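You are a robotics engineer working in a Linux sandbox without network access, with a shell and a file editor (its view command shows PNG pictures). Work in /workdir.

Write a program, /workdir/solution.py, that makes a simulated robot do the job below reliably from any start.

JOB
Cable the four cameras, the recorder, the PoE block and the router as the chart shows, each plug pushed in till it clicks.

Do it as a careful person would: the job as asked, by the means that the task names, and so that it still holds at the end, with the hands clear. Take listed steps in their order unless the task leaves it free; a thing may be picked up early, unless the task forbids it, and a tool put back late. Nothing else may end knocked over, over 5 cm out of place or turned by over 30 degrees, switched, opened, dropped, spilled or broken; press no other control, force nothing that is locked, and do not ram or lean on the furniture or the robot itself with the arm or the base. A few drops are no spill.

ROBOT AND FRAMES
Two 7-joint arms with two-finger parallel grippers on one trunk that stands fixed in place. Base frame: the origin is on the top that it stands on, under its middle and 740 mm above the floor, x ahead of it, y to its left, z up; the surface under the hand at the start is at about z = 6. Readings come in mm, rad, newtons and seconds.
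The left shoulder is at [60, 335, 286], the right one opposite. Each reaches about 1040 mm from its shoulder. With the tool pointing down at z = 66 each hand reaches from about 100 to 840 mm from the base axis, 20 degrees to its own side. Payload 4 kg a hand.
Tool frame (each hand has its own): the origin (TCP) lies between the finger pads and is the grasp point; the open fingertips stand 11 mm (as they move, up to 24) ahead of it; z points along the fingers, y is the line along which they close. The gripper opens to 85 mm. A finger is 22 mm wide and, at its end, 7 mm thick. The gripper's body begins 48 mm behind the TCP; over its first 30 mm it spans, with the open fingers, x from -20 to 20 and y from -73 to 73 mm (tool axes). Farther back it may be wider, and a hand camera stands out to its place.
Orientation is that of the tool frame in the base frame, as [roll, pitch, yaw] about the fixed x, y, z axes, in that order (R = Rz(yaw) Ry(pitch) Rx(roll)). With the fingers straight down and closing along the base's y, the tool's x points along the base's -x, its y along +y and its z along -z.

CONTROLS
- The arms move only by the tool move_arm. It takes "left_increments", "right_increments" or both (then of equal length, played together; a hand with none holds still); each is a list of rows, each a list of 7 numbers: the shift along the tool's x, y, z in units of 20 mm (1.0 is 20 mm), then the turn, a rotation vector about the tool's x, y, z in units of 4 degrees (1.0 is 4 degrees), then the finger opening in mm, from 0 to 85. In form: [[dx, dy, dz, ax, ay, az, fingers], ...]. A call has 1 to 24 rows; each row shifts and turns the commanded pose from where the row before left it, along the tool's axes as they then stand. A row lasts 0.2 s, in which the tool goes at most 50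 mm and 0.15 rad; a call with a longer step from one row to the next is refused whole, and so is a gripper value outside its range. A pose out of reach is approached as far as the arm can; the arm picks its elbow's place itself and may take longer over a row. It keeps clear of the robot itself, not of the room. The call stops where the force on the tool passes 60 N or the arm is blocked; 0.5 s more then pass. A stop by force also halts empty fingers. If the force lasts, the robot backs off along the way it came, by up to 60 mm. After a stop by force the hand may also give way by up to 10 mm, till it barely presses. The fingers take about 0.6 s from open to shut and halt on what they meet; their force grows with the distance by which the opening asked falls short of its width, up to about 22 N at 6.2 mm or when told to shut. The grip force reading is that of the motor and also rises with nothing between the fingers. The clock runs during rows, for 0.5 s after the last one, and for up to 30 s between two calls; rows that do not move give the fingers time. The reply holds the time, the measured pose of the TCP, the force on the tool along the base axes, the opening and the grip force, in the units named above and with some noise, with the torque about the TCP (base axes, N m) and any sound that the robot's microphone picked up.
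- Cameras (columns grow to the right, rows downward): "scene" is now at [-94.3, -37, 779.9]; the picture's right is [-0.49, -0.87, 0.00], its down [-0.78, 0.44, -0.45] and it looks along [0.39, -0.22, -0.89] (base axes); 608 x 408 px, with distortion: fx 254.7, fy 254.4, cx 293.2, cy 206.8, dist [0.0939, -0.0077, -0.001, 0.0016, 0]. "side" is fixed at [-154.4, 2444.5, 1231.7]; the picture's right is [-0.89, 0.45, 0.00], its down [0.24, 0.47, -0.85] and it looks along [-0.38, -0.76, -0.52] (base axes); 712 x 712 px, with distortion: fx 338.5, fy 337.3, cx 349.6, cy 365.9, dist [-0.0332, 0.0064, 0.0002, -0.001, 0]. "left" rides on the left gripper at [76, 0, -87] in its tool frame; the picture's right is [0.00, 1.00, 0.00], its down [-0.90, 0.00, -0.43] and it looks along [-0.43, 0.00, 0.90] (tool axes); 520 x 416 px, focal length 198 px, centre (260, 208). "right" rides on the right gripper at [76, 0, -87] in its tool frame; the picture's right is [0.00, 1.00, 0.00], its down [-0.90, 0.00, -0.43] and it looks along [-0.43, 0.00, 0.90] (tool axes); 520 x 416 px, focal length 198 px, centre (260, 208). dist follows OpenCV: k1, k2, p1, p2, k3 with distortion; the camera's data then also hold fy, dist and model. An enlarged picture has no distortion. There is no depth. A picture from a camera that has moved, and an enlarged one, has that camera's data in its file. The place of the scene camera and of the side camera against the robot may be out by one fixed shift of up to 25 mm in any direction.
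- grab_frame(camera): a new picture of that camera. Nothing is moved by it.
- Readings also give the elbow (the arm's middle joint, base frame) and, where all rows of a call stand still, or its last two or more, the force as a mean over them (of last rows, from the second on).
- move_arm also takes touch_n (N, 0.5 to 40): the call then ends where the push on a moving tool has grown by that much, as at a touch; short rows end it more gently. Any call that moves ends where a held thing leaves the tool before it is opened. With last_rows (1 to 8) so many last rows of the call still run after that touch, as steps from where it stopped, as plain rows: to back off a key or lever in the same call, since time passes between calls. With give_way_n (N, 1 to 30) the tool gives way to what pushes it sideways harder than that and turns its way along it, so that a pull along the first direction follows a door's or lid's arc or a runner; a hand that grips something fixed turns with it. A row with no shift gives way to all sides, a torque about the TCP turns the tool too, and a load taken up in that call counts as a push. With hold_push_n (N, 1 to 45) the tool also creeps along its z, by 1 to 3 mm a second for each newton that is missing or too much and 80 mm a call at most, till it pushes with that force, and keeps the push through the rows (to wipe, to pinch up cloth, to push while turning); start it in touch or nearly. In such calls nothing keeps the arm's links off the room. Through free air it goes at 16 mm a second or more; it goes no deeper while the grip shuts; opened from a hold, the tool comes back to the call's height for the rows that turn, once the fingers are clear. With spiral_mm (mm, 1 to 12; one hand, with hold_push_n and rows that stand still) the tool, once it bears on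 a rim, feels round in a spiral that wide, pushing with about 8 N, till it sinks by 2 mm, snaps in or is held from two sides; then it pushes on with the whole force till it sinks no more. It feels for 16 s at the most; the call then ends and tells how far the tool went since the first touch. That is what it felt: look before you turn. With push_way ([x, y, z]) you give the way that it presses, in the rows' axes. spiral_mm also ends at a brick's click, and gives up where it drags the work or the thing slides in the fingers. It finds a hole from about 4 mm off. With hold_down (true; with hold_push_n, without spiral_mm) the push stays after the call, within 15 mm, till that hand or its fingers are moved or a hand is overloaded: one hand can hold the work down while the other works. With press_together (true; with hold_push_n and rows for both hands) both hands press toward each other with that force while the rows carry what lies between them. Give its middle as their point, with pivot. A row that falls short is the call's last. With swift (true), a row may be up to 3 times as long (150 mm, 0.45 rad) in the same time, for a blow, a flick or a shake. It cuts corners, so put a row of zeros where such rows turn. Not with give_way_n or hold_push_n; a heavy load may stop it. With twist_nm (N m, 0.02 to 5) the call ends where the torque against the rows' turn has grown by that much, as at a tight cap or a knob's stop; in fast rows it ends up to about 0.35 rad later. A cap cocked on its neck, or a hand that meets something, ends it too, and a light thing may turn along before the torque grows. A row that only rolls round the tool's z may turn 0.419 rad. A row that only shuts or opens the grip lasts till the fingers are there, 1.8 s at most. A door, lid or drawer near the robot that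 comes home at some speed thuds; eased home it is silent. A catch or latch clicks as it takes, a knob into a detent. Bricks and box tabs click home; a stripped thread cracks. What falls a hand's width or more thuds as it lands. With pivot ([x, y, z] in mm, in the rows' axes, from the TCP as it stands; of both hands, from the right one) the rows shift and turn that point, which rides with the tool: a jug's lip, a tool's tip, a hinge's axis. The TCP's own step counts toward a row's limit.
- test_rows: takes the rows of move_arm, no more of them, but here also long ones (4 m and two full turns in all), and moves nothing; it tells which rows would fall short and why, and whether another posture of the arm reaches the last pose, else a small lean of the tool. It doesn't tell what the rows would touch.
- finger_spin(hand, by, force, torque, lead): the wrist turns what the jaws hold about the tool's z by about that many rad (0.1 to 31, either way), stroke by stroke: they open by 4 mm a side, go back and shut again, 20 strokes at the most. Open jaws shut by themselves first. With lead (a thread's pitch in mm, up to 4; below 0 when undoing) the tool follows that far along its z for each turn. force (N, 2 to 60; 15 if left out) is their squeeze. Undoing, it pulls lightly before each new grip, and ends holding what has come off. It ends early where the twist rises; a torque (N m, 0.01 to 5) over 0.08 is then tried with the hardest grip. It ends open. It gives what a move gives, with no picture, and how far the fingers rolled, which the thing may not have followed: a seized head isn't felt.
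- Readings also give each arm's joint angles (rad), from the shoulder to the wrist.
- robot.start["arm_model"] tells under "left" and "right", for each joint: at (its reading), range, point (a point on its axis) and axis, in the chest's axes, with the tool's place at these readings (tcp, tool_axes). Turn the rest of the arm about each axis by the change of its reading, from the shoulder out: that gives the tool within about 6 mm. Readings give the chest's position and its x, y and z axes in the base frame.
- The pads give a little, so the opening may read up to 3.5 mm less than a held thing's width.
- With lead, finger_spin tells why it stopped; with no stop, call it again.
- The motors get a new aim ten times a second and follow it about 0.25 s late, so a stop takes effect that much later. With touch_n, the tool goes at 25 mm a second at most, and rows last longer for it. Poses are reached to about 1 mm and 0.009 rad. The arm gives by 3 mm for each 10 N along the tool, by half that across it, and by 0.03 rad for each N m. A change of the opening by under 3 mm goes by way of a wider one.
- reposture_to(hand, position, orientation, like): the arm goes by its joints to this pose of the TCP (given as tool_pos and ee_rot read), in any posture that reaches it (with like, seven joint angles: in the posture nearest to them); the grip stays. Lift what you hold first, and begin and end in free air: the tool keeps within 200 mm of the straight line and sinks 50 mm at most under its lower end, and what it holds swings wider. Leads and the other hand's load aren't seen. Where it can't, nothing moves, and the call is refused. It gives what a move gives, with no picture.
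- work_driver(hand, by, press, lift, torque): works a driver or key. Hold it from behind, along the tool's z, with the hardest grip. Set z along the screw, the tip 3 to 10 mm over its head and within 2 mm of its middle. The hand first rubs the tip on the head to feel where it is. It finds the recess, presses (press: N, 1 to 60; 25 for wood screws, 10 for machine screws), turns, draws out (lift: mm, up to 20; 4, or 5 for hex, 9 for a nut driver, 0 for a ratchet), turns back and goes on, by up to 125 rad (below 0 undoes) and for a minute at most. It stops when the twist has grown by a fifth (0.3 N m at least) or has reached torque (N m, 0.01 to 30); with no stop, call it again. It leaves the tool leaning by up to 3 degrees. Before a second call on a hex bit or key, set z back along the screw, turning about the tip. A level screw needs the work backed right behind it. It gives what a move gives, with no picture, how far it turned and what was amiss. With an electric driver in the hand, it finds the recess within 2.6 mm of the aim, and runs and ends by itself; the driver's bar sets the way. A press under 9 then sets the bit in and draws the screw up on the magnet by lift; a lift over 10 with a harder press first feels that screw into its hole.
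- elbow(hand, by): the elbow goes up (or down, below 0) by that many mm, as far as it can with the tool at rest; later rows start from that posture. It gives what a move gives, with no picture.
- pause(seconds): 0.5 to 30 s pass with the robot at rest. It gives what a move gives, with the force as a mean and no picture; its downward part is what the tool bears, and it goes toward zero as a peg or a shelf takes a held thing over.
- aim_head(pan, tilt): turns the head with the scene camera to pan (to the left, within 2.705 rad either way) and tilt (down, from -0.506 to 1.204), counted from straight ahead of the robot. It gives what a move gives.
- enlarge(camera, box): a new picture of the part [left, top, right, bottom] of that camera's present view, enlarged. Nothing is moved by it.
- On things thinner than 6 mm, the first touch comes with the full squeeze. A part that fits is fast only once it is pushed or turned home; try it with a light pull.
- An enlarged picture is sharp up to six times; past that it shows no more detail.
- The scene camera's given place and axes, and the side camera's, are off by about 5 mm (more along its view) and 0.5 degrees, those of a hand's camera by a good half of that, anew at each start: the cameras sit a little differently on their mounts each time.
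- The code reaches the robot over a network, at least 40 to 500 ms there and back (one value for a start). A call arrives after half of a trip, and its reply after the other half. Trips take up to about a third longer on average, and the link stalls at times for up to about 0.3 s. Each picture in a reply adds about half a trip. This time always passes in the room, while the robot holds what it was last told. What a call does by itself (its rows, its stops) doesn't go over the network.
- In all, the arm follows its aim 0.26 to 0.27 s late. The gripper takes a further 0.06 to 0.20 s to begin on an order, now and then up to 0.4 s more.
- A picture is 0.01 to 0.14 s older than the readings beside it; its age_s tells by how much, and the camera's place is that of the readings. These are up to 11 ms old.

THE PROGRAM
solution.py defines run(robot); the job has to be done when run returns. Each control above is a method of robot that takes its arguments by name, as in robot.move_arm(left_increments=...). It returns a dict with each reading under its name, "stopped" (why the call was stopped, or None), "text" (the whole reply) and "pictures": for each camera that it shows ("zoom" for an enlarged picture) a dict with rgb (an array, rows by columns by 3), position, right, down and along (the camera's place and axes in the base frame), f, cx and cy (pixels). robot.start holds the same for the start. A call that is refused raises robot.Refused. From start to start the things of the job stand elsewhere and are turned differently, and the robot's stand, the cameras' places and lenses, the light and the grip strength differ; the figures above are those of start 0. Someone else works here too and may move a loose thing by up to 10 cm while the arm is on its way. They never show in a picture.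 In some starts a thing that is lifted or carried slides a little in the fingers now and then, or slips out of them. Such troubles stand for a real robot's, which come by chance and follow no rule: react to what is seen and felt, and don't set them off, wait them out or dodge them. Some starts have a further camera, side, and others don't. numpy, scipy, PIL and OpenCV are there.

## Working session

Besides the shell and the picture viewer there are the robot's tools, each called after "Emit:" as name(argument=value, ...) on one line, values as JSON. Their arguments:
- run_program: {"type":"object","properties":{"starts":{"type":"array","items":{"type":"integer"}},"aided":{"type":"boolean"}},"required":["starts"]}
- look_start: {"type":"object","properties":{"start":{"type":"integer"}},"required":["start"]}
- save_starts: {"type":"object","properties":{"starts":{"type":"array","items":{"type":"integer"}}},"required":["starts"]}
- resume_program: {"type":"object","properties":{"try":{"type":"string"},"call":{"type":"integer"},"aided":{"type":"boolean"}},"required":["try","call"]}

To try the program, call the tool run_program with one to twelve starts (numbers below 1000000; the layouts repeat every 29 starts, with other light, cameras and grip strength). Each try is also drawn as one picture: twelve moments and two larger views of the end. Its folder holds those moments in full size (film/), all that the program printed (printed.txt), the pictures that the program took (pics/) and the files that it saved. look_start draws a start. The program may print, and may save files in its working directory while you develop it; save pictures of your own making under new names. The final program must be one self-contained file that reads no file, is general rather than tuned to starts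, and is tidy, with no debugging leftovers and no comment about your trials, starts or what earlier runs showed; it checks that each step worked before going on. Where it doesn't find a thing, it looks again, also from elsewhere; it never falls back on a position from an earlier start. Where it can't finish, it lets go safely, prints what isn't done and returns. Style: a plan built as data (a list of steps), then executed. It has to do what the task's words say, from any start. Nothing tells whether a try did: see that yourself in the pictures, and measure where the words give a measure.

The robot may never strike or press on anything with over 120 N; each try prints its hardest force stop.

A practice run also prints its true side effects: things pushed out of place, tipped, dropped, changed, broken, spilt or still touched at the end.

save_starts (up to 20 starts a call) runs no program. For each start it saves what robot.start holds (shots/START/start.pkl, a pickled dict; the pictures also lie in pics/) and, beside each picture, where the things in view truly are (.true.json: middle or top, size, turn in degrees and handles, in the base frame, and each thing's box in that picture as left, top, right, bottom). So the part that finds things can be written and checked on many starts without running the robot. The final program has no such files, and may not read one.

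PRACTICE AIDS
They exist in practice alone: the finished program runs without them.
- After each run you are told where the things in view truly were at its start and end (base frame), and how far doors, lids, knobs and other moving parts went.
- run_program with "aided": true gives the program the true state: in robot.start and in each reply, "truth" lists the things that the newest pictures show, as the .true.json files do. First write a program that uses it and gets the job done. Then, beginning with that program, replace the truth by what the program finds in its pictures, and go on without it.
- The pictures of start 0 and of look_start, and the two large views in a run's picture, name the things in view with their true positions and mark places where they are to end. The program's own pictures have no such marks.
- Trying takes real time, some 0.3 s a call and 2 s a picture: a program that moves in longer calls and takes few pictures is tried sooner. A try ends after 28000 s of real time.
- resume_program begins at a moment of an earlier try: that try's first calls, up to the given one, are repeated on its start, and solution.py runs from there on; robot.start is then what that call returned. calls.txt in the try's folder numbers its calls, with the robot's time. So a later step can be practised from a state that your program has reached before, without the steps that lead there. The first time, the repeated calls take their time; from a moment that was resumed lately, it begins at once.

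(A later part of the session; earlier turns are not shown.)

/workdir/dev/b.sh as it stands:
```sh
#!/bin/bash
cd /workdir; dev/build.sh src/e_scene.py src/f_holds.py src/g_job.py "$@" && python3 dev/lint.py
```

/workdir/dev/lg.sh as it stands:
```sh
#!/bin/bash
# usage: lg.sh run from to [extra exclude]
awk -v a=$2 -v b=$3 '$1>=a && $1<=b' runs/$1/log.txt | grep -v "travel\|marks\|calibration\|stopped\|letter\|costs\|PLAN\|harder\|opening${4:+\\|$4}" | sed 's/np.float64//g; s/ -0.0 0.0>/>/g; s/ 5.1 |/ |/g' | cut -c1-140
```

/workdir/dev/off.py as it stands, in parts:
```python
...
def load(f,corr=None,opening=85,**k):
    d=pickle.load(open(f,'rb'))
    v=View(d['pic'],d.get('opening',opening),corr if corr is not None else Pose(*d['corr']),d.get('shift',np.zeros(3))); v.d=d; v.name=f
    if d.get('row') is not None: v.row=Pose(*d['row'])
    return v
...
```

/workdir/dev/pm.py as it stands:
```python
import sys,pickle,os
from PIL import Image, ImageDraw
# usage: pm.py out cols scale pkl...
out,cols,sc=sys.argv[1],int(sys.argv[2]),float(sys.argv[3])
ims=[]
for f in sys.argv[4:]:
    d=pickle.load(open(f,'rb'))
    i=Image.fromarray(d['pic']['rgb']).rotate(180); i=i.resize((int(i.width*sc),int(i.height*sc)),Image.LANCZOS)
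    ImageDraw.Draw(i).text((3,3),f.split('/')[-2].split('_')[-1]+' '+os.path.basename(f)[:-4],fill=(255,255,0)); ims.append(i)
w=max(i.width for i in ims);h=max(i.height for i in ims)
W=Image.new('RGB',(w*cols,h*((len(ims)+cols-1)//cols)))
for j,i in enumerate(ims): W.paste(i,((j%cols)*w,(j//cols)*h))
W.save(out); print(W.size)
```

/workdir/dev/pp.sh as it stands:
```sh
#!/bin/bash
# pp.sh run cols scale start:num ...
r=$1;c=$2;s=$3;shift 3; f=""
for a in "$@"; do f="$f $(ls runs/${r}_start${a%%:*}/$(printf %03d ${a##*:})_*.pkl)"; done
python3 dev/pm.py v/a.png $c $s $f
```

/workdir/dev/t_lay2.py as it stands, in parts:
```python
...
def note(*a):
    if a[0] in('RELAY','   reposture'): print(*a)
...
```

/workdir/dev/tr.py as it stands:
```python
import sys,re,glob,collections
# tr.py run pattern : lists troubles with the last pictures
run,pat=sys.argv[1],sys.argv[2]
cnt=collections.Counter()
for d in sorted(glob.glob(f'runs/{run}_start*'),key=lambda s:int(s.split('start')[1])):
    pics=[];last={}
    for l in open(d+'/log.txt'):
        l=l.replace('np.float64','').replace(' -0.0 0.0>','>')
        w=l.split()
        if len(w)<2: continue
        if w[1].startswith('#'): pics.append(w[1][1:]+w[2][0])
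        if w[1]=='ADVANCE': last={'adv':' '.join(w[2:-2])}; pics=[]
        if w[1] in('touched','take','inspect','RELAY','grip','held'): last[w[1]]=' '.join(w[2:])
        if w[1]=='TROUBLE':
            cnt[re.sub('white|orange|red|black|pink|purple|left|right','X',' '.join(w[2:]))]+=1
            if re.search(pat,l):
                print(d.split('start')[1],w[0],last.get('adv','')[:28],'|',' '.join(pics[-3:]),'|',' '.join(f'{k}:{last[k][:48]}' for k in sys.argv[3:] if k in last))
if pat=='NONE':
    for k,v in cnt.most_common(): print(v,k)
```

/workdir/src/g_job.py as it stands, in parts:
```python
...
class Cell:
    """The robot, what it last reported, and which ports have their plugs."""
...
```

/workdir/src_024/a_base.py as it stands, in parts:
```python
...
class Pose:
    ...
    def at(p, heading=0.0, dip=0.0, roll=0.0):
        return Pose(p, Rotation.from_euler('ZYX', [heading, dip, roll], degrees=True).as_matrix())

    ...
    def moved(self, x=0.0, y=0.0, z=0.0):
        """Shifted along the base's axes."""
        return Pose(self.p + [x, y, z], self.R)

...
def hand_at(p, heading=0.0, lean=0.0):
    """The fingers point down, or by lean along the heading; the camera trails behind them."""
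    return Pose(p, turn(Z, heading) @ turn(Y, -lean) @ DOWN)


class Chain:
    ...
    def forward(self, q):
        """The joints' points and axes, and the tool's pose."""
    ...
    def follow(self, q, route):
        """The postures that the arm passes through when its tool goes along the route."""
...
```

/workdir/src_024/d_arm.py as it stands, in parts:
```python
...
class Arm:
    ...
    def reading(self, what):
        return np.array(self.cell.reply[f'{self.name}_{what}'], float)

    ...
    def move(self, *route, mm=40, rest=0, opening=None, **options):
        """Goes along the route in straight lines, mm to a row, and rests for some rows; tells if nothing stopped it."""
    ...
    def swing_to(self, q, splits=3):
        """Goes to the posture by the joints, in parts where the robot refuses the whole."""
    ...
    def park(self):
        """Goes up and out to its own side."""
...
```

View /workdir/v/a.png

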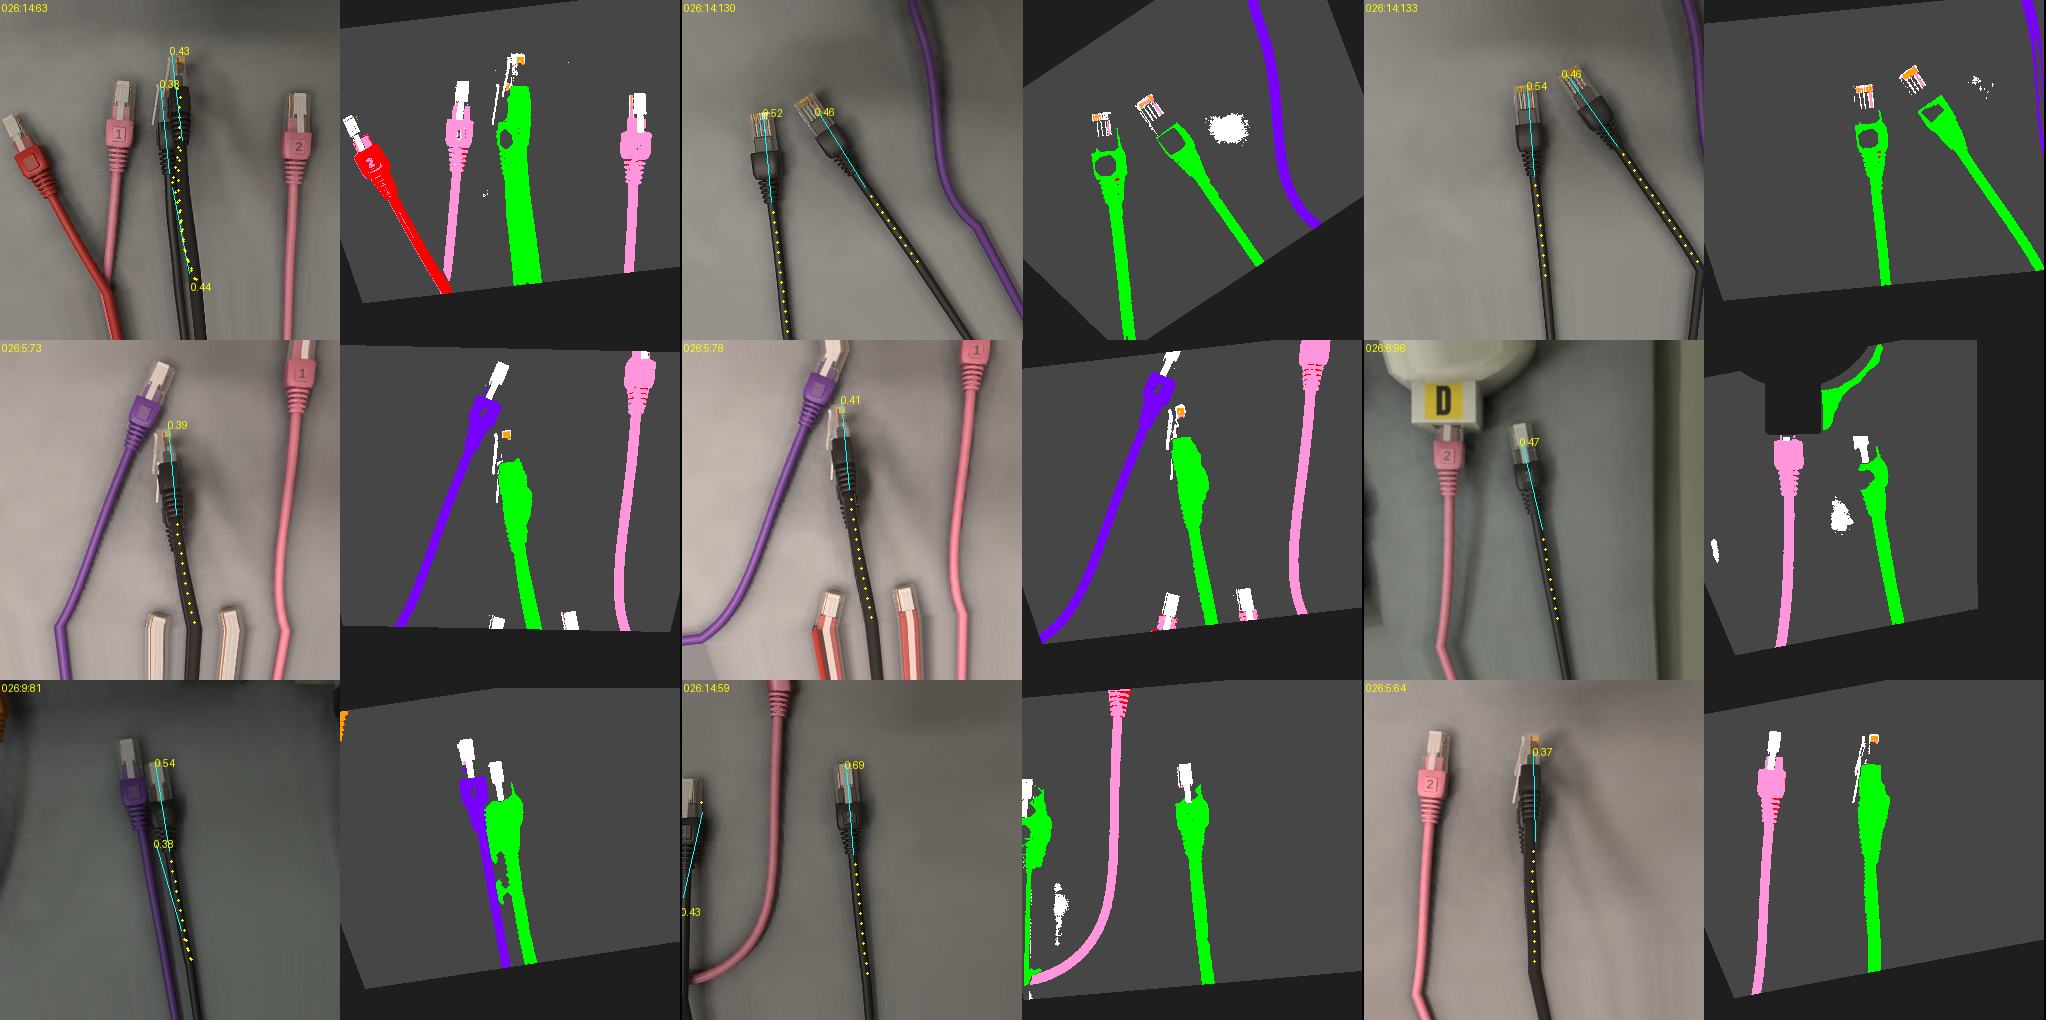

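```bash
cd /workdir && awk '$1>=1570 && $1<=1710' runs/026_start10/log.txt | grep -v "stopped\|#" | sed 's/np.float64//g; s/ -0.0 0.0>/>/g' | cut -c1-150; grep -h "row <" runs/026_start{10,14,9,5}/log.txt | cut -c1-60;  awk '$1>=1145 && $1<=1171' runs/026_start9/log.txt | grep -v "#" | sed 's/np.float64//g; s/ -0.0 0.0>/>/g' | cut -c1-150; cat dev/t_reach.py dev/fake.py
```

```text
1570.8 ADVANCE black ['recorder LAN', 'router 1'] call 598
1570.8    travel right <280.2 -143.2 290.4 | 180.0 -0.0 180.0> margin 39.96
1573.3 plugs black []
1573.3    travel right <280.5 -427.2 290.4 | 180.0 -0.0 180.0> margin -30.77
1573.3    reposture right [-2.08, 0.36, -2.01, 2.01, -2.8, -1.3, -0.05] 2 37.75
1587.6 plugs black [(0.68, <-118.7 -583.1 4.6 | -17.4>), (0.52, <-89.6 -497.2 4.6 | -15.1>)]
1587.6 pick 0.94 recorder LAN <-89.6 -497.2 4.6 | -15.1> True ('right', -10)
1587.6    travel right <269.9 -442.7 128.0 | 165.0 -10.0 180.0> margin -32.82
1587.6 TROUBLE the right arm has no room for its way
1587.6 ADVANCE black ['recorder LAN', 'router 1'] call 606
1587.6    travel right <280.2 -143.2 290.4 | 180.0 -0.0 180.0> margin -22.14
1587.6    reposture right [-0.64, 0.36, -1.7, 1.91, -2.77, -1.3, -1.17] 2 37.75
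1600.6 plugs black []
1600.6    travel right <280.5 -427.2 290.4 | 180.0 -0.0 180.0> margin -41.41
1600.6    reposture right [-2.08, 0.36, -2.01, 2.01, -2.8, -1.3, -0.05] 2 37.75
1608.6 plugs black [(0.67, <-118.8 -583.2 4.6 | -17.4>), (0.48, <-98.3 -493.7 4.6 | -17.0>)]
1608.6 pick 4.0 router 1 <-118.8 -583.2 4.6 | -17.4> True None
1608.6 TROUBLE no hand reaches the black plug
1608.6 ADVANCE black ['recorder LAN', 'router 1'] call 614
1608.6    travel right <280.2 -143.2 290.4 | 180.0 -0.0 180.0> margin -22.12
1608.6    reposture right [-0.64, 0.36, -1.7, 1.91, -2.77, -1.3, -1.17] 2 37.75
1621.9 plugs black []
1621.9    travel right <280.5 -427.2 290.4 | 180.0 -0.0 180.0> margin -41.12
1621.9    reposture right [-2.08, 0.36, -2.01, 2.01, -2.8, -1.3, -0.05] 2 37.75
1629.8 plugs black [(0.67, <-119.1 -583.4 4.6 | -17.5>), (0.48, <-98.6 -493.9 4.6 | -17.4>)]
1629.8 pick 4.94 recorder LAN <-98.6 -493.9 4.6 | -17.4> True ('right', -10)
1629.8    travel right <261.0 -439.2 128.0 | 162.7 -10.0 180.0> margin -33.22
1629.8 TROUBLE the right arm has no room for its way
1629.8 ADVANCE black ['recorder LAN', 'router 1'] call 622
1629.8    travel right <280.2 -143.2 290.4 | 180.0 -0.0 180.0> margin -22.13
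1629.8    reposture right [-0.64, 0.36, -1.7, 1.91, -2.77, -1.3, -1.17] 2 37.75
1644.2 plugs black []
1644.2    travel right <280.5 -427.2 290.4 | 180.0 -0.0 180.0> margin -41.24
1644.2    reposture right [-2.08, 0.36, -2.01, 2.01, -2.8, -1.3, -0.05] 2 37.75
1652.1 plugs black [(0.67, <-118.4 -583.3 4.6 | -17.5>), (0.48, <-97.9 -493.8 4.6 | -17.4>)]
1652.1 pick 7.5 router 1 <-118.4 -583.3 4.6 | -17.5> False None
1652.1 TROUBLE no hand reaches the black plug
1652.1 ADVANCE black ['recorder LAN', 'router 1'] call 630
1652.1    travel right <280.2 -143.2 290.4 | 180.0 -0.0 180.0> margin -22.12
1652.1    reposture right [-0.64, 0.36, -1.7, 1.91, -2.77, -1.3, -1.17] 2 37.75
1664.6 plugs black []
1664.6    travel right <280.5 -427.2 290.4 | 180.0 -0.0 180.0> margin -40.86
1664.6    reposture right [-2.08, 0.36, -2.01, 2.01, -2.8, -1.3, -0.05] 2 37.75
1672.5 plugs black [(0.67, <-118.7 -583.0 4.6 | -17.5>), (0.49, <-98.2 -493.5 4.6 | -17.5>)]
1672.5 pick 7.5 recorder LAN <-98.2 -493.5 4.6 | -17.5> False None
1672.5    travel right <319.8 -457.2 128.0 | 162.5 -12.0 180.0> margin -32.88
1672.5    reposture right [-0.91, 0.41, -0.63, 2.04, -2.86, -0.99, -0.19] 2 23.87
1685.1 grip False
1685.1 RELAY right 16 5 -12.0 to <-67.8 -334.1 4.6 | -0.0>
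1685.1    travel right <236.9 -431.1 72.0 | 162.5 -12.0 180.0> margin -31.7
1685.1 TROUBLE the right arm has no room for its way
1691.6 ADVANCE black ['recorder LAN', 'router 1'] call 643
1691.6    travel right <280.2 -143.2 290.4 | 180.0 -0.0 180.0> margin -30.61
1691.6    reposture right [-0.64, 0.36, -1.7, 1.91, -2.77, -1.3, -1.17] 2 37.75
1698.2 plugs black []
1698.2    travel right <280.5 -427.2 290.4 | 180.0 -0.0 180.0> margin -42.21
1698.2    reposture right [-2.08, 0.36, -2.01, 2.01, -2.8, -1.3, -0.05] 2 37.75
1706.3 plugs black [(0.67, <-118.6 -583.2 4.6 | -17.4>), (0.48, <-98.0 -493.8 4.6 | -17.0>)]
1706.3 pick 8.0 router 1 <-118.6 -583.2 4.6 | -17.4> True None
1706.3 TROUBLE no hand reaches the black plug
1706.3 ADVANCE red ['camera B'] call 651
1706.3    travel right <279.9 80.3 290.4 | 180.0 -0.0 180.0> margin -33.05
1706.3    reposture right [0.53, 0.55, -0.93, 1.4, -2.7, -1.41, -1.46] 2 33.01
   0.0 row <358.5 50.9 0.0 | 0.1 -0.0 0.0>
   0.0 row <411.5 52.9 0.0 | -0.0 -0.0 0.0>
   0.0 row <414.1 154.1 0.0 | -0.1 -0.0 0.0>
   0.0 row <413.5 5.1 0.0 | -0.2 -0.0 0.0>
1145.2 SEATED pink PoE block 1
1145.2 ADVANCE pink ['camera D'] call 399
1145.2    travel right <329.7 -313.7 290.5 | 180.0 -0.0 180.0> margin -15.88
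1145.2    reposture right [-1.61, 0.18, -1.81, 1.95, 0.19, 1.24, 2.87] 3 26.16
1156.9 plugs pink [(0.61, <-52.5 -527.6 4.5 | -20.9>)]
1156.9 pick 0.0 camera D <-52.5 -527.6 4.5 | -20.9> True ('right', 0)
1156.9    travel right <413.5 -394.1 128.0 | 159.0 -0.0 180.0> margin -39.82
1156.9 TROUBLE the right arm has no room for its way
1156.9 ADVANCE pink ['camera D'] call 404
1156.9    travel right <329.7 -313.7 290.5 | 180.0 -0.0 180.0> margin -8.91
1156.9    reposture right [-1.61, 0.18, -1.81, 1.95, 0.19, 1.24, 2.87] 2 26.16
1163.1 plugs pink [(0.61, <-52.5 -527.6 4.5 | -21.0>)]
1163.1 pick 4.0 camera D <-52.5 -527.6 4.5 | -21.0> True ('right', 0)
1163.1    travel right <413.5 -394.2 128.0 | 158.9 -0.0 180.0> margin -37.62
1163.1 TROUBLE the right arm has no room for its way
1163.1 ADVANCE pink ['camera D'] call 408
1163.1    travel right <329.7 -313.7 290.5 | 180.0 -0.0 180.0> margin -4.95
1167.0    stopped right the arm was blocked (upper arm on something outside); the co <329.9 -316.1 291.0 | 179.7 0.2 -178.1> [-0.2, -0.3, 0.1]
1167.0 TROUBLE the right hand did not get where it was sent
1167.0 ADVANCE pink ['camera D'] call 409
1167.0    travel right <329.7 -313.7 290.5 | 180.0 -0.0 180.0> margin -19.55
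1167.0    reposture right [-1.61, 0.18, -1.81, 1.95, 0.19, 1.24, 2.87] 2 22.24
1170.5 plugs pink [(0.6, <-52.5 -527.8 4.5 | -21.3>)]
1170.5 pick 7.5 camera D <-52.5 -527.8 4.5 | -21.3> False None
1170.5    travel right <413.3 -394.7 128.0 | 158.6 -0.0 180.0> margin -38.82
1170.5    reposture right [-0.18, 0.16, 0.0, 1.78, 0.0, 1.21, 2.95] 2 11.34
exec(open('/workdir/dev/fake.py').read())
for p in('f_holds','g_job'): exec(compile(open(f'/workdir/src/{p}.py').read(),p,'exec'))
def note(*a): pass
sys.path.insert(0,'/workdir/dev'); from lay import things
import time
rows=pickle.load(open('/workdir/dev/rows.pkl','rb'))
def mk(k):
    r=Fake(k); r.start.update(r.r); j=Job(r); j.cell.row=Pose.at((*ROWS[k],0)); return j
def plugs_of(k,c):
    T=things(k); pl=[T.get(f'{w} {c} patch plug') for w in('first','second')]
    if None in pl:
        t=T.get(f'{c} patch lead')
        if not t: return None
        P=np.array(t['corners'])[:,:2]; P=P[np.argsort(-P[:,0])]; f=P[:2]; b=P[2:4] if len(P)==4 else P[-2:]
        if len(P)==8: f=P[[0,2]]; b=P[[4,6]]
        d=f.mean(0)-b.mean(0); h=np.degrees(np.arctan2(d[1],d[0])); ps=[Pose.at((*p,5),h).ahead(45) for p in f]
    else: ps=[Pose.at((*p['centre'][:2],5),wrapped(2*(pl[0]['yaw']+90))/2) for p in pl]
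    return sorted(ps,key=lambda p:-p.p[1])
if __name__=='__main__':
  for k in map(int,sys.argv[1:]):
    j=mk(k); c=j.cell; out=[]; t=time.time()
    for col,lead in j.leads.items():
        ps=plugs_of(k,col)
        if not ps: continue
        s=col[:3]+':'
        for plug,port in zip(ps,lead.ports):
            if not lead.is_due(port): s+=' -'; continue
            tr=lead.trip_to(plug,port,c.port(port).ahead(-TIP-20).at_height(45))
            if tr: s+=f' {tr.arm.name[0]}{tr.lean}'
            else:
                tr=lead.trip(plug,[],c.arms_for(plug.p[1]),RELAY_LEANS); s+=f' ({tr.arm.name[0]}{tr.lean})' if tr else ' XX'
        out.append(s)
    print(k,ROWS[k],' | '.join(out),round(time.time()-t),flush=True)
exec(open('/workdir/dev/off.py').read())
ROWS={k:(364 if k in(6,10,12,13,17,21) else 414, -48 if k in(6,16) else 3 if k in(1,4,5,17,20) else 103 if k in(11,13,15,21,24) else 154 if k in (9,19,23) else 53) for k in range(29)}
class Fake:
    class Refused(Exception): pass
    def __init__(s,k):
        s.start=dict(pickle.load(open(f'/workdir/shots/{k}/start.pkl','rb'))); s.r=dict(s.start); s.r['stopped']=None
        s.ch={h:Chain(s.start['arm_model'][h],np.array(s.start['chest position'])) for h in('left','right')}
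        for h in s.ch: s.put(h,np.array(s.r[h+'_joint angles']))
        s.rep=0
    def put(s,h,q):
        t=s.ch[h].forward(q)[2]; s.r[h+'_joint angles']=q; s.r[h+'_tool_pos']=t.p; s.r[h+'_ee_rot']=Rotation.from_matrix(t.R).as_euler('xyz')
    def move_arm(s,**a):
        for h in s.ch:
            if h+'_increments' in a:
                q=s.r[h+'_joint angles']; t=s.ch[h].forward(q)[2]; route=[]
                for r in a[h+'_increments']:
                    t=t*Pose(np.array(r[:3])*20,Rotation.from_rotvec(np.radians(np.array(r[3:6])*4)).as_matrix()); route.append(t); s.r['time']+=.2
                for q,*_ in s.ch[h].follow(q,route): pass
                s.put(h,q)
        return dict(s.r)
    def reposture_to(s,hand,position,orientation,like):
        s.r['time']+=3+3*np.abs(np.array(like)-s.r[hand+'_joint angles']).max(); s.rep+=1
        s.put(hand,np.array(like)); return dict(s.r)
class FCell:
    def __init__(s,k):
        s.robot=Fake(k); s.reply=dict(s.robot.r); s.row=Pose.at((*ROWS[k],0))
        s.left,s.right=Arm(s,'left'),Arm(s,'right'); s.left.other,s.right.other=s.right,s.left
    def call(s,c,**a):
        s.reply=getattr(s.robot,c)(**a); return s.reply
def why(a,states,other):
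    worst={}
    for q,points,tool,miss in states:
        body=balls(points,tool); c=a.cell.row.inverse()(body[2:,:3])[:,None]
        g=np.linalg.norm(np.maximum(np.maximum(OBSTACLES[:,:3]-c,c-OBSTACLES[:,3:6]),0),axis=2)-body[2:,3:]-OBSTACLES[:,6]; H=len(HAND_BALLS)
        jl=200*np.minimum(q-a.chain.low,a.chain.high-q)-5
        d={'mast':gap_between(body[2:],MAST_BALLS)-10,'other':gap_between(body[2:],np.vstack([other,a.other.pedestal()]))-10,'own':gap_between(body[-H-4:],a.pedestal())-10,'miss':40-10*miss,'j%d'%(jl.argmin()+1):jl.min(),'link-ob%d'%g[:-H].min(0).argmin():g[:-H].min()-20,'hand-ob%d'%g[-H:].min(0).argmin():g[-H:].min()+10}
        for k,v in d.items(): worst[k]=min(worst.get(k,99),v)
    return {k:round(v) for k,v in worst.items() if v<20}
```

```bash
cd /workdir && ls runs/026_start9 | grep -v pkl; sed -n '398,412p' runs/026_start9/calls.txt | cut -c1-330; grep -l "blocked" runs/02[4-6]*/log.txt | xargs grep -H blocked | cut -c1-220
```

```text
calls.txt
film
film.png
log.txt
pics
printed.txt
solution.py
398 1142.7 s move_arm
399 1145.2 s move_arm
400 1146.5 s move_arm
401 1150.5 s reposture_to
402 1155.8 s reposture_to
403 1156.9 s move_arm
404 1157.1 s enlarge
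405 1161.0 s move_arm
406 1162.0 s reposture_to
407 1163.1 s move_arm
408 1163.3 s enlarge
409 1167.0 s move_arm
410 1168.3 s move_arm
411 1169.5 s reposture_to
412 1170.5 s move_arm
runs/026_start5/log.txt:1134.6    stopped right the arm was blocked (upper arm on something outside); the co <365.0 -405.6 143.9 | 179.5 1.0 -178.5> [0.5, -0.5, -0.3]
runs/026_start5/log.txt:1138.8    stopped right the arm was blocked (upper arm on something outside); the co <345.4 -407.3 93.7 | 179.5 1.1 -177.8> [-0.2, 0.0, 0.2]
runs/026_start9/log.txt:1167.0    stopped right the arm was blocked (upper arm on something outside); the co <329.9 -316.1 291.0 | 179.7 0.2 -178.1> [-0.2, -0.3, 0.1]
```

```bash
cd /workdir && python3 -c "
import pickle,numpy as np
s=pickle.load(open('shots/9/start.pkl','rb'))
print(np.round(s['arm_model']['right']['range'],2).tolist())"; awk '$1>=1060 && $1<=1146' runs/026_start5/log.txt | grep -v "#" | sed 's/np.float64//g; s/ -0.0 0.0>/>/g' | cut -c1-170; grep -h "reposture right" runs/026*/log.txt | python3 -c "
import sys,re,numpy as np
Q=np.array([[float(x) for x in re.search(r'\[(.*)\]',l)[1].split(',')] for l in sys.stdin]); print(len(Q)); print(np.percentile(Q,[0,5,50,95,100],axis=0).round(2)); print(np.percentile(abs(Q),[0,5,10,90,95,100],axis=0).round(2))"
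```

```text
[[-3.05, 3.05], [-2.2, 2.2], [-3.05, 3.05], [0.03, 2.53], [-3.05, 3.05], [-2.04, 2.04], [-3.05, 3.05]]
1066.8 plugs pink [(0.51, <-70.0 -320.7 4.3 | -4.7>)]
1066.8    travel right <330.2 -317.9 290.7 | 180.0 -0.0 180.0> margin 10.97
1066.8    reposture right [-1.42, 0.36, -1.81, 1.95, -2.78, -1.3, -0.51] 2 37.75
1072.9 plugs pink [(0.58, <-70.0 -320.1 4.3 | -4.6>), (0.55, <-59.6 -229.4 4.3 | -4.9>)]
1072.9 pick 0.12 camera D <-70.0 -320.1 4.3 | -4.6> True ('right', 0)
1072.9    travel right <400.1 -321.4 128.0 | 175.5 -0.0 180.0> margin -35.41
1072.9 TROUBLE the right arm has no room for its way
1072.9 ADVANCE pink ['PoE block 1', 'camera D'] call 368
1072.9    travel right <330.4 -464.1 290.7 | 180.0 -0.0 180.0> margin 14.9
1081.0 plugs pink [(0.51, <-70.0 -320.8 4.3 | -4.4>)]
1081.0    travel right <330.2 -317.9 290.7 | 180.0 -0.0 180.0> margin 15.77
1084.4 plugs pink [(0.58, <-69.9 -320.1 4.3 | -4.5>), (0.56, <-59.3 -229.5 4.3 | -5.0>)]
1084.4 pick 0.12 PoE block 1 <-59.3 -229.5 4.3 | -5.0> True ('right', 0)
1084.4    travel right <410.6 -231.3 128.0 | 175.1 -0.0 180.0> margin -0.61
1084.4    reposture right [-0.45, 0.56, -1.02, 1.99, -2.54, -0.93, -0.98] 2 10.78
1097.9 inspect pink <-58.8 -228.7 4.8 | -4.8 1.2 0.6> 0.68 0.52 0.64
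1097.9 grip (28, 13, (5.499999999999999), 0.0)
1104.1 take right 13.6 [-1.05, -0.51, -0.68] [-0.4, -0.5, -0.2]
1105.7 held pink <-0.2 0.2 0.2 | 0.4 0.8 0.3> 0.7 0.95 front 1.72
1105.7 way <-42.3 -404.0 44.3 | -0.0>
1134.6    stopped right the arm was blocked (upper arm on something outside); the co <365.0 -405.6 143.9 | 179.5 1.0 -178.5> [0.5, -0.5, -0.3]
1134.6 TROUBLE a cable was caught on its way
1138.8    stopped right the arm was blocked (upper arm on something outside); the co <345.4 -407.3 93.7 | 179.5 1.1 -177.8> [-0.2, 0.0, 0.2]
1143.5 ADVANCE pink ['PoE block 1', 'camera D'] call 389
1143.5    travel right <330.4 -464.1 290.7 | 180.0 -0.0 180.0> margin 4.12
1145.3 plugs pink [(0.59, <-71.5 -517.6 4.3 | -12.7>), (0.54, <-57.4 -411.5 4.3 | -6.9>)]
1145.3 pick 0.44 camera D <-71.5 -517.6 4.3 | -12.7> True ('right', 0)
1145.3    travel right <397.7 -526.7 128.0 | 167.4 -0.0 180.0> margin -33.85
1145.3    reposture right [0.31, 0.72, 1.33, 1.96, 2.36, -1.13, 1.12] 4 17.74
187
[[-2.1   0.16 -2.15  1.13 -2.86 -1.68 -2.99]
 [-2.02  0.18 -2.11  1.34 -2.82 -1.42 -2.26]
 [-0.17  0.37 -0.99  1.93  0.1  -1.15 -0.05]
 [ 1.8   0.76  2.06  2.15  2.79  1.43  2.71]
 [ 2.23  0.9   2.3   2.34  2.85  1.61  2.95]]
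[[0.01 0.16 0.   1.13 0.   0.76 0.01]
 [0.16 0.18 0.61 1.34 0.16 0.91 0.05]
 [0.32 0.32 0.74 1.5  0.21 0.96 0.1 ]
 [1.99 0.71 2.07 2.07 2.81 1.43 2.62]
 [2.08 0.76 2.12 2.15 2.82 1.5  2.75]
 [2.23 0.9  2.3  2.34 2.86 1.68 2.99]]
```

```bash
cd /workdir && cp -r src src_026
cat > src/z_exp.py <<'E'


def run(robot):
    cell = Cell(robot)
    arm = cell.right
    cell.row = Pose.at((364, -48, 0))
    cell.left.park()
    data = []
    def log(tag, q=None):
        note(tag, arm.joints, arm.reading('elbow'), 'pred', q, None if q is None else arm.chain.forward(q)[0][3])
    def go(*route, **k):
        q0, p0 = arm.joints, arm.pose
        q = list(arm.chain.follow(arm.joints, route or [arm.pose]))[-1][0]
        t = cell.reply['time']
        arm.move(*route, **k)
        data.append((q0, [(p.p, p.R) for p in route], k, cell.reply['time'] - t, arm.joints))
        log('  go %.1f' % (cell.reply['time'] - t), q)
    for like in ([-1.61, 0.18, -1.81, 1.95, 0.19, 1.24, 2.87], [-1.42, 0.36, -1.81, 1.95, 0.36, 1.3, 2.63], [-0.18, 0.16, 0.0, 1.78, 0.0, 1.21, 2.95],
                 [-1.42, 0.36, -1.81, 1.95, -2.78, -1.3, -0.51], [-0.45, 0.56, -1.02, 1.99, -2.54, -0.93, -0.98]):
        like = np.array(like)
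        arm.swing_to(like)
        log('REPOSTURE', like)
        go(rest=1)
        go(rest=10)
        go(rest=20)
        go(arm.aim.moved(z=30))
        go(arm.aim.moved(z=-30))
    for p in ((350, -225, 70), (350, -225, 200), (350, -225, 320), (365, -310, 320), (365, -405, 320), (365, -405, 230), (365, -405, 144), (365, -405, 70)):
        go(hand_at(p, -2), mm=20, touch_n=9)
    pickle.dump(data, open('elbow.pkl', 'wb'))
E
dev/b.sh src/z_exp.py
```

```text
undefined set()
unused defs set()
unknown self/arm attrs set()
unused globals set()
```

Emit:
run_program(starts=[6], aided=true)

```text
start 6: the program ran to its end; ended at 127 s after 40 calls; force stops 0; side effects: none; picture: runs/027_start6/film.png
truly, at the start (base frame, mm): white patch lead middle [226.0, -86.0, 3.0]; first white patch plug middle [324.0, -44.0, 5.0], turned -92.0 degrees; second white patch plug middle [321.0, -135.0, 5.0], turned -92.0 degrees; red patch lead middle [225.0, -362.0, 3.0]; first red patch plug middle [320.0, -313.0, 5.0], turned -89.0 degrees; second red patch plug middle [323.0, -405.0, 5.0], turned -88.0 degrees; orange patch lead middle [159.0, 145.0, 3.0]; first orange patch plug middle [259.0, 182.0, 5.0], turned -95.0 degrees; second orange patch plug middle [251.0, 90.0, 5.0], turned -95.0 degrees; black patch lead middle [243.0, -585.0, 3.0]; first black patch plug middle [330.0, -523.0, 5.0], turned -80.0 degrees; second black patch plug middle [346.0, -614.0, 5.0], turned -80.0 degrees; purple patch lead middle [183.0, -199.0, 3.0]; first purple patch plug middle [289.0, -188.0, 5.0], turned -110.0 degrees; second purple patch plug middle [258.0, -275.0, 5.0], turned -109.0 degrees; pink patch lead middle [175.0, -413.0, 5.0]
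truly, at the end (base frame, mm): white patch lead middle [226.0, -86.0, 3.0]; first white patch plug middle [324.0, -44.0, 5.0], turned -92.0 degrees; second white patch plug middle [321.0, -135.0, 5.0], turned -92.0 degrees; red patch lead middle [225.0, -362.0, 3.0]; first red patch plug middle [320.0, -313.0, 5.0], turned -89.0 degrees; second red patch plug middle [323.0, -405.0, 5.0], turned -88.0 degrees; orange patch lead middle [159.0, 145.0, 3.0]; first orange patch plug middle [259.0, 182.0, 5.0], turned -95.0 degrees; second orange patch plug middle [251.0, 90.0, 5.0], turned -95.0 degrees; black patch lead middle [243.0, -585.0, 3.0]; first black patch plug middle [330.0, -523.0, 5.0], turned -80.0 degrees; second black patch plug middle [346.0, -614.0, 5.0], turned -80.0 degrees; purple patch lead middle [183.0, -199.0, 3.0]; first purple patch plug middle [289.0, -188.0, 5.0], turned -110.0 degrees; second purple patch plug middle [258.0, -275.0, 5.0], turned -109.0 degrees; pink patch lead middle [175.0, -413.0, 5.0]
```

```bash
cd /workdir && grep "go \|REPOST\|refus" runs/027_start6/log.txt | cut -c1-200 | sed 's/, /,/g'
```

```text
  20.0 REPOSTURE [-1.52,0.25,-1.79,1.95,0.26,1.25,2.78] [51.2,-430.0,697.1] pred [-1.61,0.18,-1.81,1.95,0.19,1.24,2.87] [44.1,-398.57,700.74]
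  20.9   go 0.9 [-1.52,0.24,-1.79,1.95,0.26,1.25,2.78] [51.2,-430.0,697.1] pred [-1.52,0.25,-1.79,1.95,0.26,1.25,2.77] [51.92,-427.24,695.18]
  23.5   go 2.6 [-1.52,0.24,-1.79,1.95,0.26,1.25,2.78] [51.2,-430.0,697.1] pred [-1.52,0.25,-1.79,1.95,0.26,1.25,2.77] [51.88,-427.1,695.22]
  28.1   go 4.6 [-1.52,0.24,-1.79,1.95,0.26,1.25,2.78] [51.2,-430.0,697.1] pred [-1.52,0.25,-1.79,1.95,0.26,1.25,2.77] [51.88,-427.1,695.22]
  29.0   go 0.9 [-1.54,0.3,-1.89,1.87,0.29,1.38,2.72] [51.0,-448.3,693.7] pred [-1.58,0.26,-1.89,1.87,0.26,1.36,2.76] [45.64,-434.08,693.34]
  29.8   go 0.8 [-1.43,0.32,-1.8,1.94,0.33,1.29,2.66] [63.7,-460.6,685.1] pred [-1.49,0.28,-1.8,1.95,0.29,1.27,2.73] [56.21,-440.55,691.85]
  30.8 REPOSTURE [-1.4,0.38,-1.82,1.95,0.38,1.31,2.59] [71.2,-481.5,680.8] pred [-1.42,0.36,-1.81,1.95,0.36,1.3,2.63] [68.38,-472.71,681.61]
  31.7   go 0.9 [-1.4,0.38,-1.81,1.95,0.38,1.31,2.6] [73.1,-481.5,679.5] pred [-1.4,0.38,-1.82,1.95,0.38,1.31,2.59] [72.16,-480.58,678.58]
  34.3   go 2.6 [-1.4,0.38,-1.81,1.95,0.38,1.31,2.6] [73.1,-481.5,679.5] pred [-1.4,0.39,-1.81,1.95,0.38,1.31,2.6] [73.27,-482.25,677.9]
  39.0   go 4.7 [-1.4,0.38,-1.81,1.95,0.38,1.31,2.6] [73.1,-481.5,679.5] pred [-1.4,0.38,-1.81,1.95,0.38,1.31,2.6] [73.33,-481.6,678.15]
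  40.0   go 1.0 [-1.43,0.39,-1.88,1.87,0.37,1.41,2.6] [68.7,-486.2,676.6] pred [-1.45,0.38,-1.89,1.87,0.37,1.41,2.61] [64.86,-480.65,678.72]
  40.9   go 0.9 [-1.4,0.39,-1.82,1.95,0.38,1.32,2.6] [72.6,-486.4,676.5] pred [-1.4,0.39,-1.82,1.95,0.39,1.31,2.59] [73.37,-482.76,677.7]
  46.3 REPOSTURE [-0.23,0.16,-0.05,1.78,0.01,1.21,2.95] [124.4,-349.4,697.2] pred [-0.18,0.16,0.0,1.78,0.0,1.21,2.95] [125.06,-347.14,701.06]
  47.1   go 0.8 [-0.23,0.16,-0.05,1.78,0.01,1.21,2.95] [124.4,-349.4,697.2] pred [-0.23,0.16,-0.05,1.78,0.01,1.21,2.95] [124.5,-350.46,701.0]
  49.8   go 2.7 [-0.23,0.16,-0.05,1.78,0.01,1.21,2.95] [124.4,-349.4,697.2] pred [-0.23,0.16,-0.05,1.78,0.01,1.21,2.95] [124.54,-350.46,700.99]
  54.4   go 4.6 [-0.23,0.16,-0.05,1.78,0.01,1.21,2.95] [124.4,-349.4,697.2] pred [-0.23,0.16,-0.05,1.78,0.01,1.21,2.95] [124.58,-350.47,700.98]
  55.3   go 0.9 [-0.23,0.14,-0.05,1.71,0.0,1.3,2.96] [115.5,-350.8,703.9] pred [-0.23,0.14,-0.05,1.71,0.0,1.3,2.95] [115.18,-348.27,702.44]
  56.1   go 0.8 [-0.23,0.16,-0.06,1.78,0.01,1.21,2.95] [125.6,-350.8,698.2] pred [-0.23,0.16,-0.05,1.78,0.01,1.21,2.95] [124.66,-350.6,700.97]
  67.7 REPOSTURE [-1.4,0.37,-1.81,1.95,-2.77,-1.31,-0.53] [72.8,-478.6,680.7] pred [-1.42,0.36,-1.81,1.95,-2.78,-1.3,-0.51] [68.38,-472.71,681.61]
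  68.6   go 0.9 [-1.4,0.37,-1.81,1.95,-2.76,-1.31,-0.53] [72.8,-478.6,680.7] pred [-1.4,0.37,-1.81,1.95,-2.76,-1.31,-0.53] [72.11,-478.11,679.52]
  71.2   go 2.6 [-1.4,0.38,-1.81,1.95,-2.76,-1.31,-0.53] [72.8,-478.6,680.7] pred [-1.4,0.37,-1.81,1.95,-2.76,-1.31,-0.53] [72.12,-478.05,679.54]
  75.8   go 4.6 [-1.4,0.38,-1.81,1.95,-2.76,-1.31,-0.53] [72.8,-478.6,680.7] pred [-1.4,0.37,-1.81,1.95,-2.76,-1.31,-0.53] [72.13,-478.2,679.49]
  76.7   go 0.9 [-1.45,0.38,-1.89,1.87,-2.78,-1.4,-0.53] [67.6,-480.1,680.5] pred [-1.45,0.37,-1.88,1.87,-2.78,-1.41,-0.52] [64.91,-478.51,679.54]
  77.5   go 0.8 [-1.4,0.38,-1.82,1.96,-2.76,-1.31,-0.54] [71.0,-480.2,681.7] pred [-1.4,0.38,-1.81,1.95,-2.76,-1.31,-0.53] [72.19,-478.51,679.37]
  80.8 REPOSTURE [-0.45,0.56,-1.01,1.99,-2.55,-0.92,-0.96] [252.8,-433.6,643.2] pred [-0.45,0.56,-1.02,1.99,-2.54,-0.93,-0.98] [253.58,-432.63,644.97]
  81.6   go 0.8 [-0.45,0.55,-1.01,1.99,-2.55,-0.92,-0.96] [251.5,-432.9,646.2] pred [-0.45,0.55,-1.01,1.99,-2.55,-0.92,-0.96] [251.83,-431.92,646.11]
  84.3   go 2.7 [-0.45,0.55,-1.01,1.99,-2.55,-0.92,-0.96] [250.9,-430.7,647.5] pred [-0.45,0.55,-1.01,1.99,-2.55,-0.92,-0.96] [251.21,-431.7,646.5]
  88.9   go 4.6 [-0.45,0.55,-1.01,1.99,-2.55,-0.92,-0.96] [250.9,-430.7,647.5] pred [-0.45,0.55,-1.01,1.99,-2.55,-0.92,-0.96] [251.28,-431.7,646.47]
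  89.8   go 0.9 [-0.49,0.51,-1.06,1.95,-2.61,-1.0,-0.91] [232.1,-431.2,654.8] pred [-0.5,0.51,-1.07,1.94,-2.61,-1.0,-0.91] [231.83,-432.98,655.78]
  90.6   go 0.8 [-0.44,0.55,-1.0,1.99,-2.56,-0.93,-0.96] [253.4,-430.8,646.9] pred [-0.45,0.55,-1.01,1.99,-2.55,-0.92,-0.96] [251.54,-431.07,646.5]
  95.3   go 4.7 [-0.24,0.61,-0.82,2.25,-2.34,-0.61,-1.23] [285.2,-397.2,633.4] pred [-0.26,0.6,-0.83,2.26,-2.32,-0.61,-1.22] [285.55,-397.15,634.55]
 101.1   go 5.8 [-0.6,0.37,-1.21,2.06,-2.72,-0.99,-0.86] [173.4,-422.3,681.7] pred [-0.61,0.36,-1.21,2.06,-2.73,-0.99,-0.85] [172.89,-420.05,681.0]
 106.6   go 5.5 [-0.93,0.29,-1.58,1.78,-2.85,-1.37,-0.74] [120.2,-428.8,691.3] pred [-0.93,0.19,-1.46,1.78,-2.95,-1.34,-0.61] [95.46,-395.45,699.97]
 110.8   go 4.2 [-1.21,0.39,-1.68,1.79,-2.75,-1.41,-0.59] [102.2,-476.9,675.5] pred [-1.21,0.39,-1.68,1.79,-2.75,-1.41,-0.58] [102.85,-476.57,677.93]
 115.2   go 4.4 [-1.43,0.51,-1.74,1.78,-2.64,-1.48,-0.42] [74.7,-529.9,656.1] pred [-1.42,0.51,-1.73,1.77,-2.64,-1.48,-0.42] [77.4,-529.01,656.16]
 119.4   go 4.2 [-1.31,0.57,-1.56,1.98,-2.53,-1.22,-0.52] [104.6,-547.4,645.9] pred [-1.32,0.57,-1.57,1.98,-2.53,-1.23,-0.52] [105.01,-548.51,642.55]
 123.5   go 4.1 [-1.14,0.66,-1.34,2.14,-2.35,-1.0,-0.68] [156.1,-564.0,624.8] pred [-1.15,0.66,-1.34,2.14,-2.35,-0.99,-0.67] [153.38,-565.33,621.81]
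 127.1   go 3.6 [-1.0,0.77,-1.12,2.24,-2.1,-0.82,-0.87] [207.2,-578.3,592.5] pred [-1.0,0.77,-1.11,2.24,-2.11,-0.81,-0.86] [209.5,-577.32,591.52]
```

```bash
cd /workdir && grep -B3 "left arm has no room" runs/026_start5/log.txt | grep -v "#" | sed 's/np.float64//g; s/ -0.0 0.0>/>/g' | cut -c1-150;  grep -B3 "right arm has no room" runs/026_start14/log.txt | grep -v "#" | sed 's/np.float64//g; s/ -0.0 0.0>/>/g' | cut -c1-150; dev/lg.sh 026_start23 221 400 "socket <\|press " | head -30;  dev/pp.sh 026 5 0.72 23:14 23:15 23:17 23:28 23:29 23:30 23:31 23:32 23:33 23:34
```

```text
 856.7    travel right <370.0 -330.0 380.0 | -140.0 -0.0 180.0> margin -30.33
 856.7    reposture right [1.69, 0.16, 1.94, 1.66, -0.15, 1.54, -2.18] 2 39.44
 872.8    travel left <126.6 -172.2 128.0 | -3.9 -0.0 180.0> margin -35.21
 872.8 TROUBLE the left arm has no room for its way
--
 896.4    travel right <370.0 -330.0 380.0 | -140.0 -0.0 180.0> margin -30.02
 896.4    reposture right [1.69, 0.16, 1.94, 1.66, -0.15, 1.54, -2.18] 2 39.44
 912.5    travel left <121.1 -172.7 128.0 | -4.1 -0.0 180.0> margin -36.74
 912.5 TROUBLE the left arm has no room for its way
--
1281.8 pick 2.5 recorder PoE 2 <-200.9 -197.6 4.3 | 10.8> True ('left', 0)
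1281.8    travel right <370.0 -330.0 380.0 | 140.0 -0.0 180.0> margin 29.96
1285.5    travel left <268.1 -184.4 128.0 | -169.1 -0.0 180.0> margin -32.25
1285.5 TROUBLE the left arm has no room for its way
--
1295.3 pick 6.45 recorder PoE 2 <-201.1 -197.7 4.3 | 10.7> True ('left', 0)
1295.3    travel right <370.0 -330.0 380.0 | 140.0 -0.0 180.0> margin 28.95
1299.3    travel left <268.0 -184.6 128.0 | -169.2 -0.0 180.0> margin -32.23
1299.3 TROUBLE the left arm has no room for its way
--
1311.4 RELAY left 16 5 0.0 to <-115.7 18.0 4.3 | -0.0>
1311.4    travel right <370.0 -330.0 380.0 | 140.0 -0.0 180.0> margin 35.93
1315.7    travel left <175.2 -142.8 70.3 | 167.0 -0.0 180.0> margin -34.17
1315.7 TROUBLE the left arm has no room for its way
 568.8 plugs black [(0.76, <-180.6 -537.0 5.0 | -34.1>), (0.74, <-129.2 -461.2 5.0 | -34.3>)]
 568.8 pick 1.48 router 1 <-180.6 -537.0 5.0 | -34.1> True ('right', -10)
 568.8    travel right <228.9 -480.2 128.0 | 145.9 -10.0 180.0> margin -32.62
 568.8 TROUBLE the right arm has no room for its way
--
1235.5 plugs red [(0.72, <-81.9 -336.4 5.0 | 27.1>), (0.68, <-136.3 -233.5 5.0 | 37.0>)]
1235.5 pick 3.44 recorder PoE 2 <-81.9 -336.4 5.0 | 27.1> True ('right', 0)
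1235.5    travel right <381.9 -258.1 128.0 | -153.0 -0.0 180.0> margin -33.35
1235.5 TROUBLE the right arm has no room for its way
--
1247.1 plugs red [(0.72, <-81.7 -336.7 5.0 | 26.7>), (0.69, <-136.3 -234.0 5.0 | 36.9>)]
1247.1 pick 7.44 recorder PoE 2 <-81.7 -336.7 5.0 | 26.7> True ('right', 0)
1247.1    travel right <382.4 -258.9 128.0 | -153.4 -0.0 180.0> margin -32.91
1247.1 TROUBLE the right arm has no room for its way
 221.1 #27 held_orange
 221.1 held orange <-0.4 -0.2 -1.7 | 1.1 -7.6 -0.9> 0.63 0.88 front 6.27
 221.1 TROUBLE the orange plug has turned in the fingers
 233.6 ADVANCE orange ['camera C'] call 95
 241.1 #28 survey
 241.1 plugs orange [(0.69, <-53.9 61.3 4.9 | 22.9>)]
 241.1 pick 4.0 camera C <-53.9 61.3 4.9 | 22.9> True ('right', 27)
 250.2 #29 above_orange
 252.9 #30 behind_orange
 252.9 inspect orange <-54.9 61.8 3.2 | 22.7 2.4 -0.6> 0.71 0.61 0.6
 252.9 grip (28, 13, 2, 0.0)
 259.7 take right 13.5 [0.27, 0.21, -1.04] [0.6, 0.2, 1.6]
 261.4 #31 held_orange
 261.4 held orange <-1.5 -0.3 -1.2 | -0.1 4.1 0.2> 0.54 0.62 front 4.89
 261.4 way <-150.0 -30.0 69.9 | -0.0 20.0 0.0>
 272.4 #32 sockets
 274.9 #33 sockets
 281.6 #34 socket
 281.6 socket near <35.1 115.7 11.2 | -14.0 2.1 -15.0> 0.71 lean 10
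 288.2 take left 23.2 [0.19, 0.49, 1.74] [0.1, 0.1, 2.9]
 296.1 landed <8.6 87.5 11.5 | 0.2 -0.1 0.1> [1.3, 0.4, 0.4]
 302.7 landed <8.0 69.8 11.5 | -0.1 -0.2 0.1> [2.8, 0.1, 0.6]
 309.8 landed <8.1 101.9 12.0 | -0.2 -0.1 0.0> [1.4, 0.5, -0.4]
 311.6 TROUBLE the socket of camera C found no flat place
 323.6 #35 sockets
 330.2 #36 socket
 330.2 socket near <20.8 111.2 11.6 | 3.4 1.2 -15.0> 0.56 lean 10
 337.1 take left 23.0 [-0.28, -0.56, 1.61] [-0.7, -1.1, 1.5]
 344.6 landed <7.5 86.1 11.9 | -0.0 -0.2 0.2> [0.4, -0.5, 0.7]
 351.1 landed <8.1 70.6 11.9 | 0.0 0.3 -0.2> [0.2, -0.1, 0.7]
(1870, 598)
```

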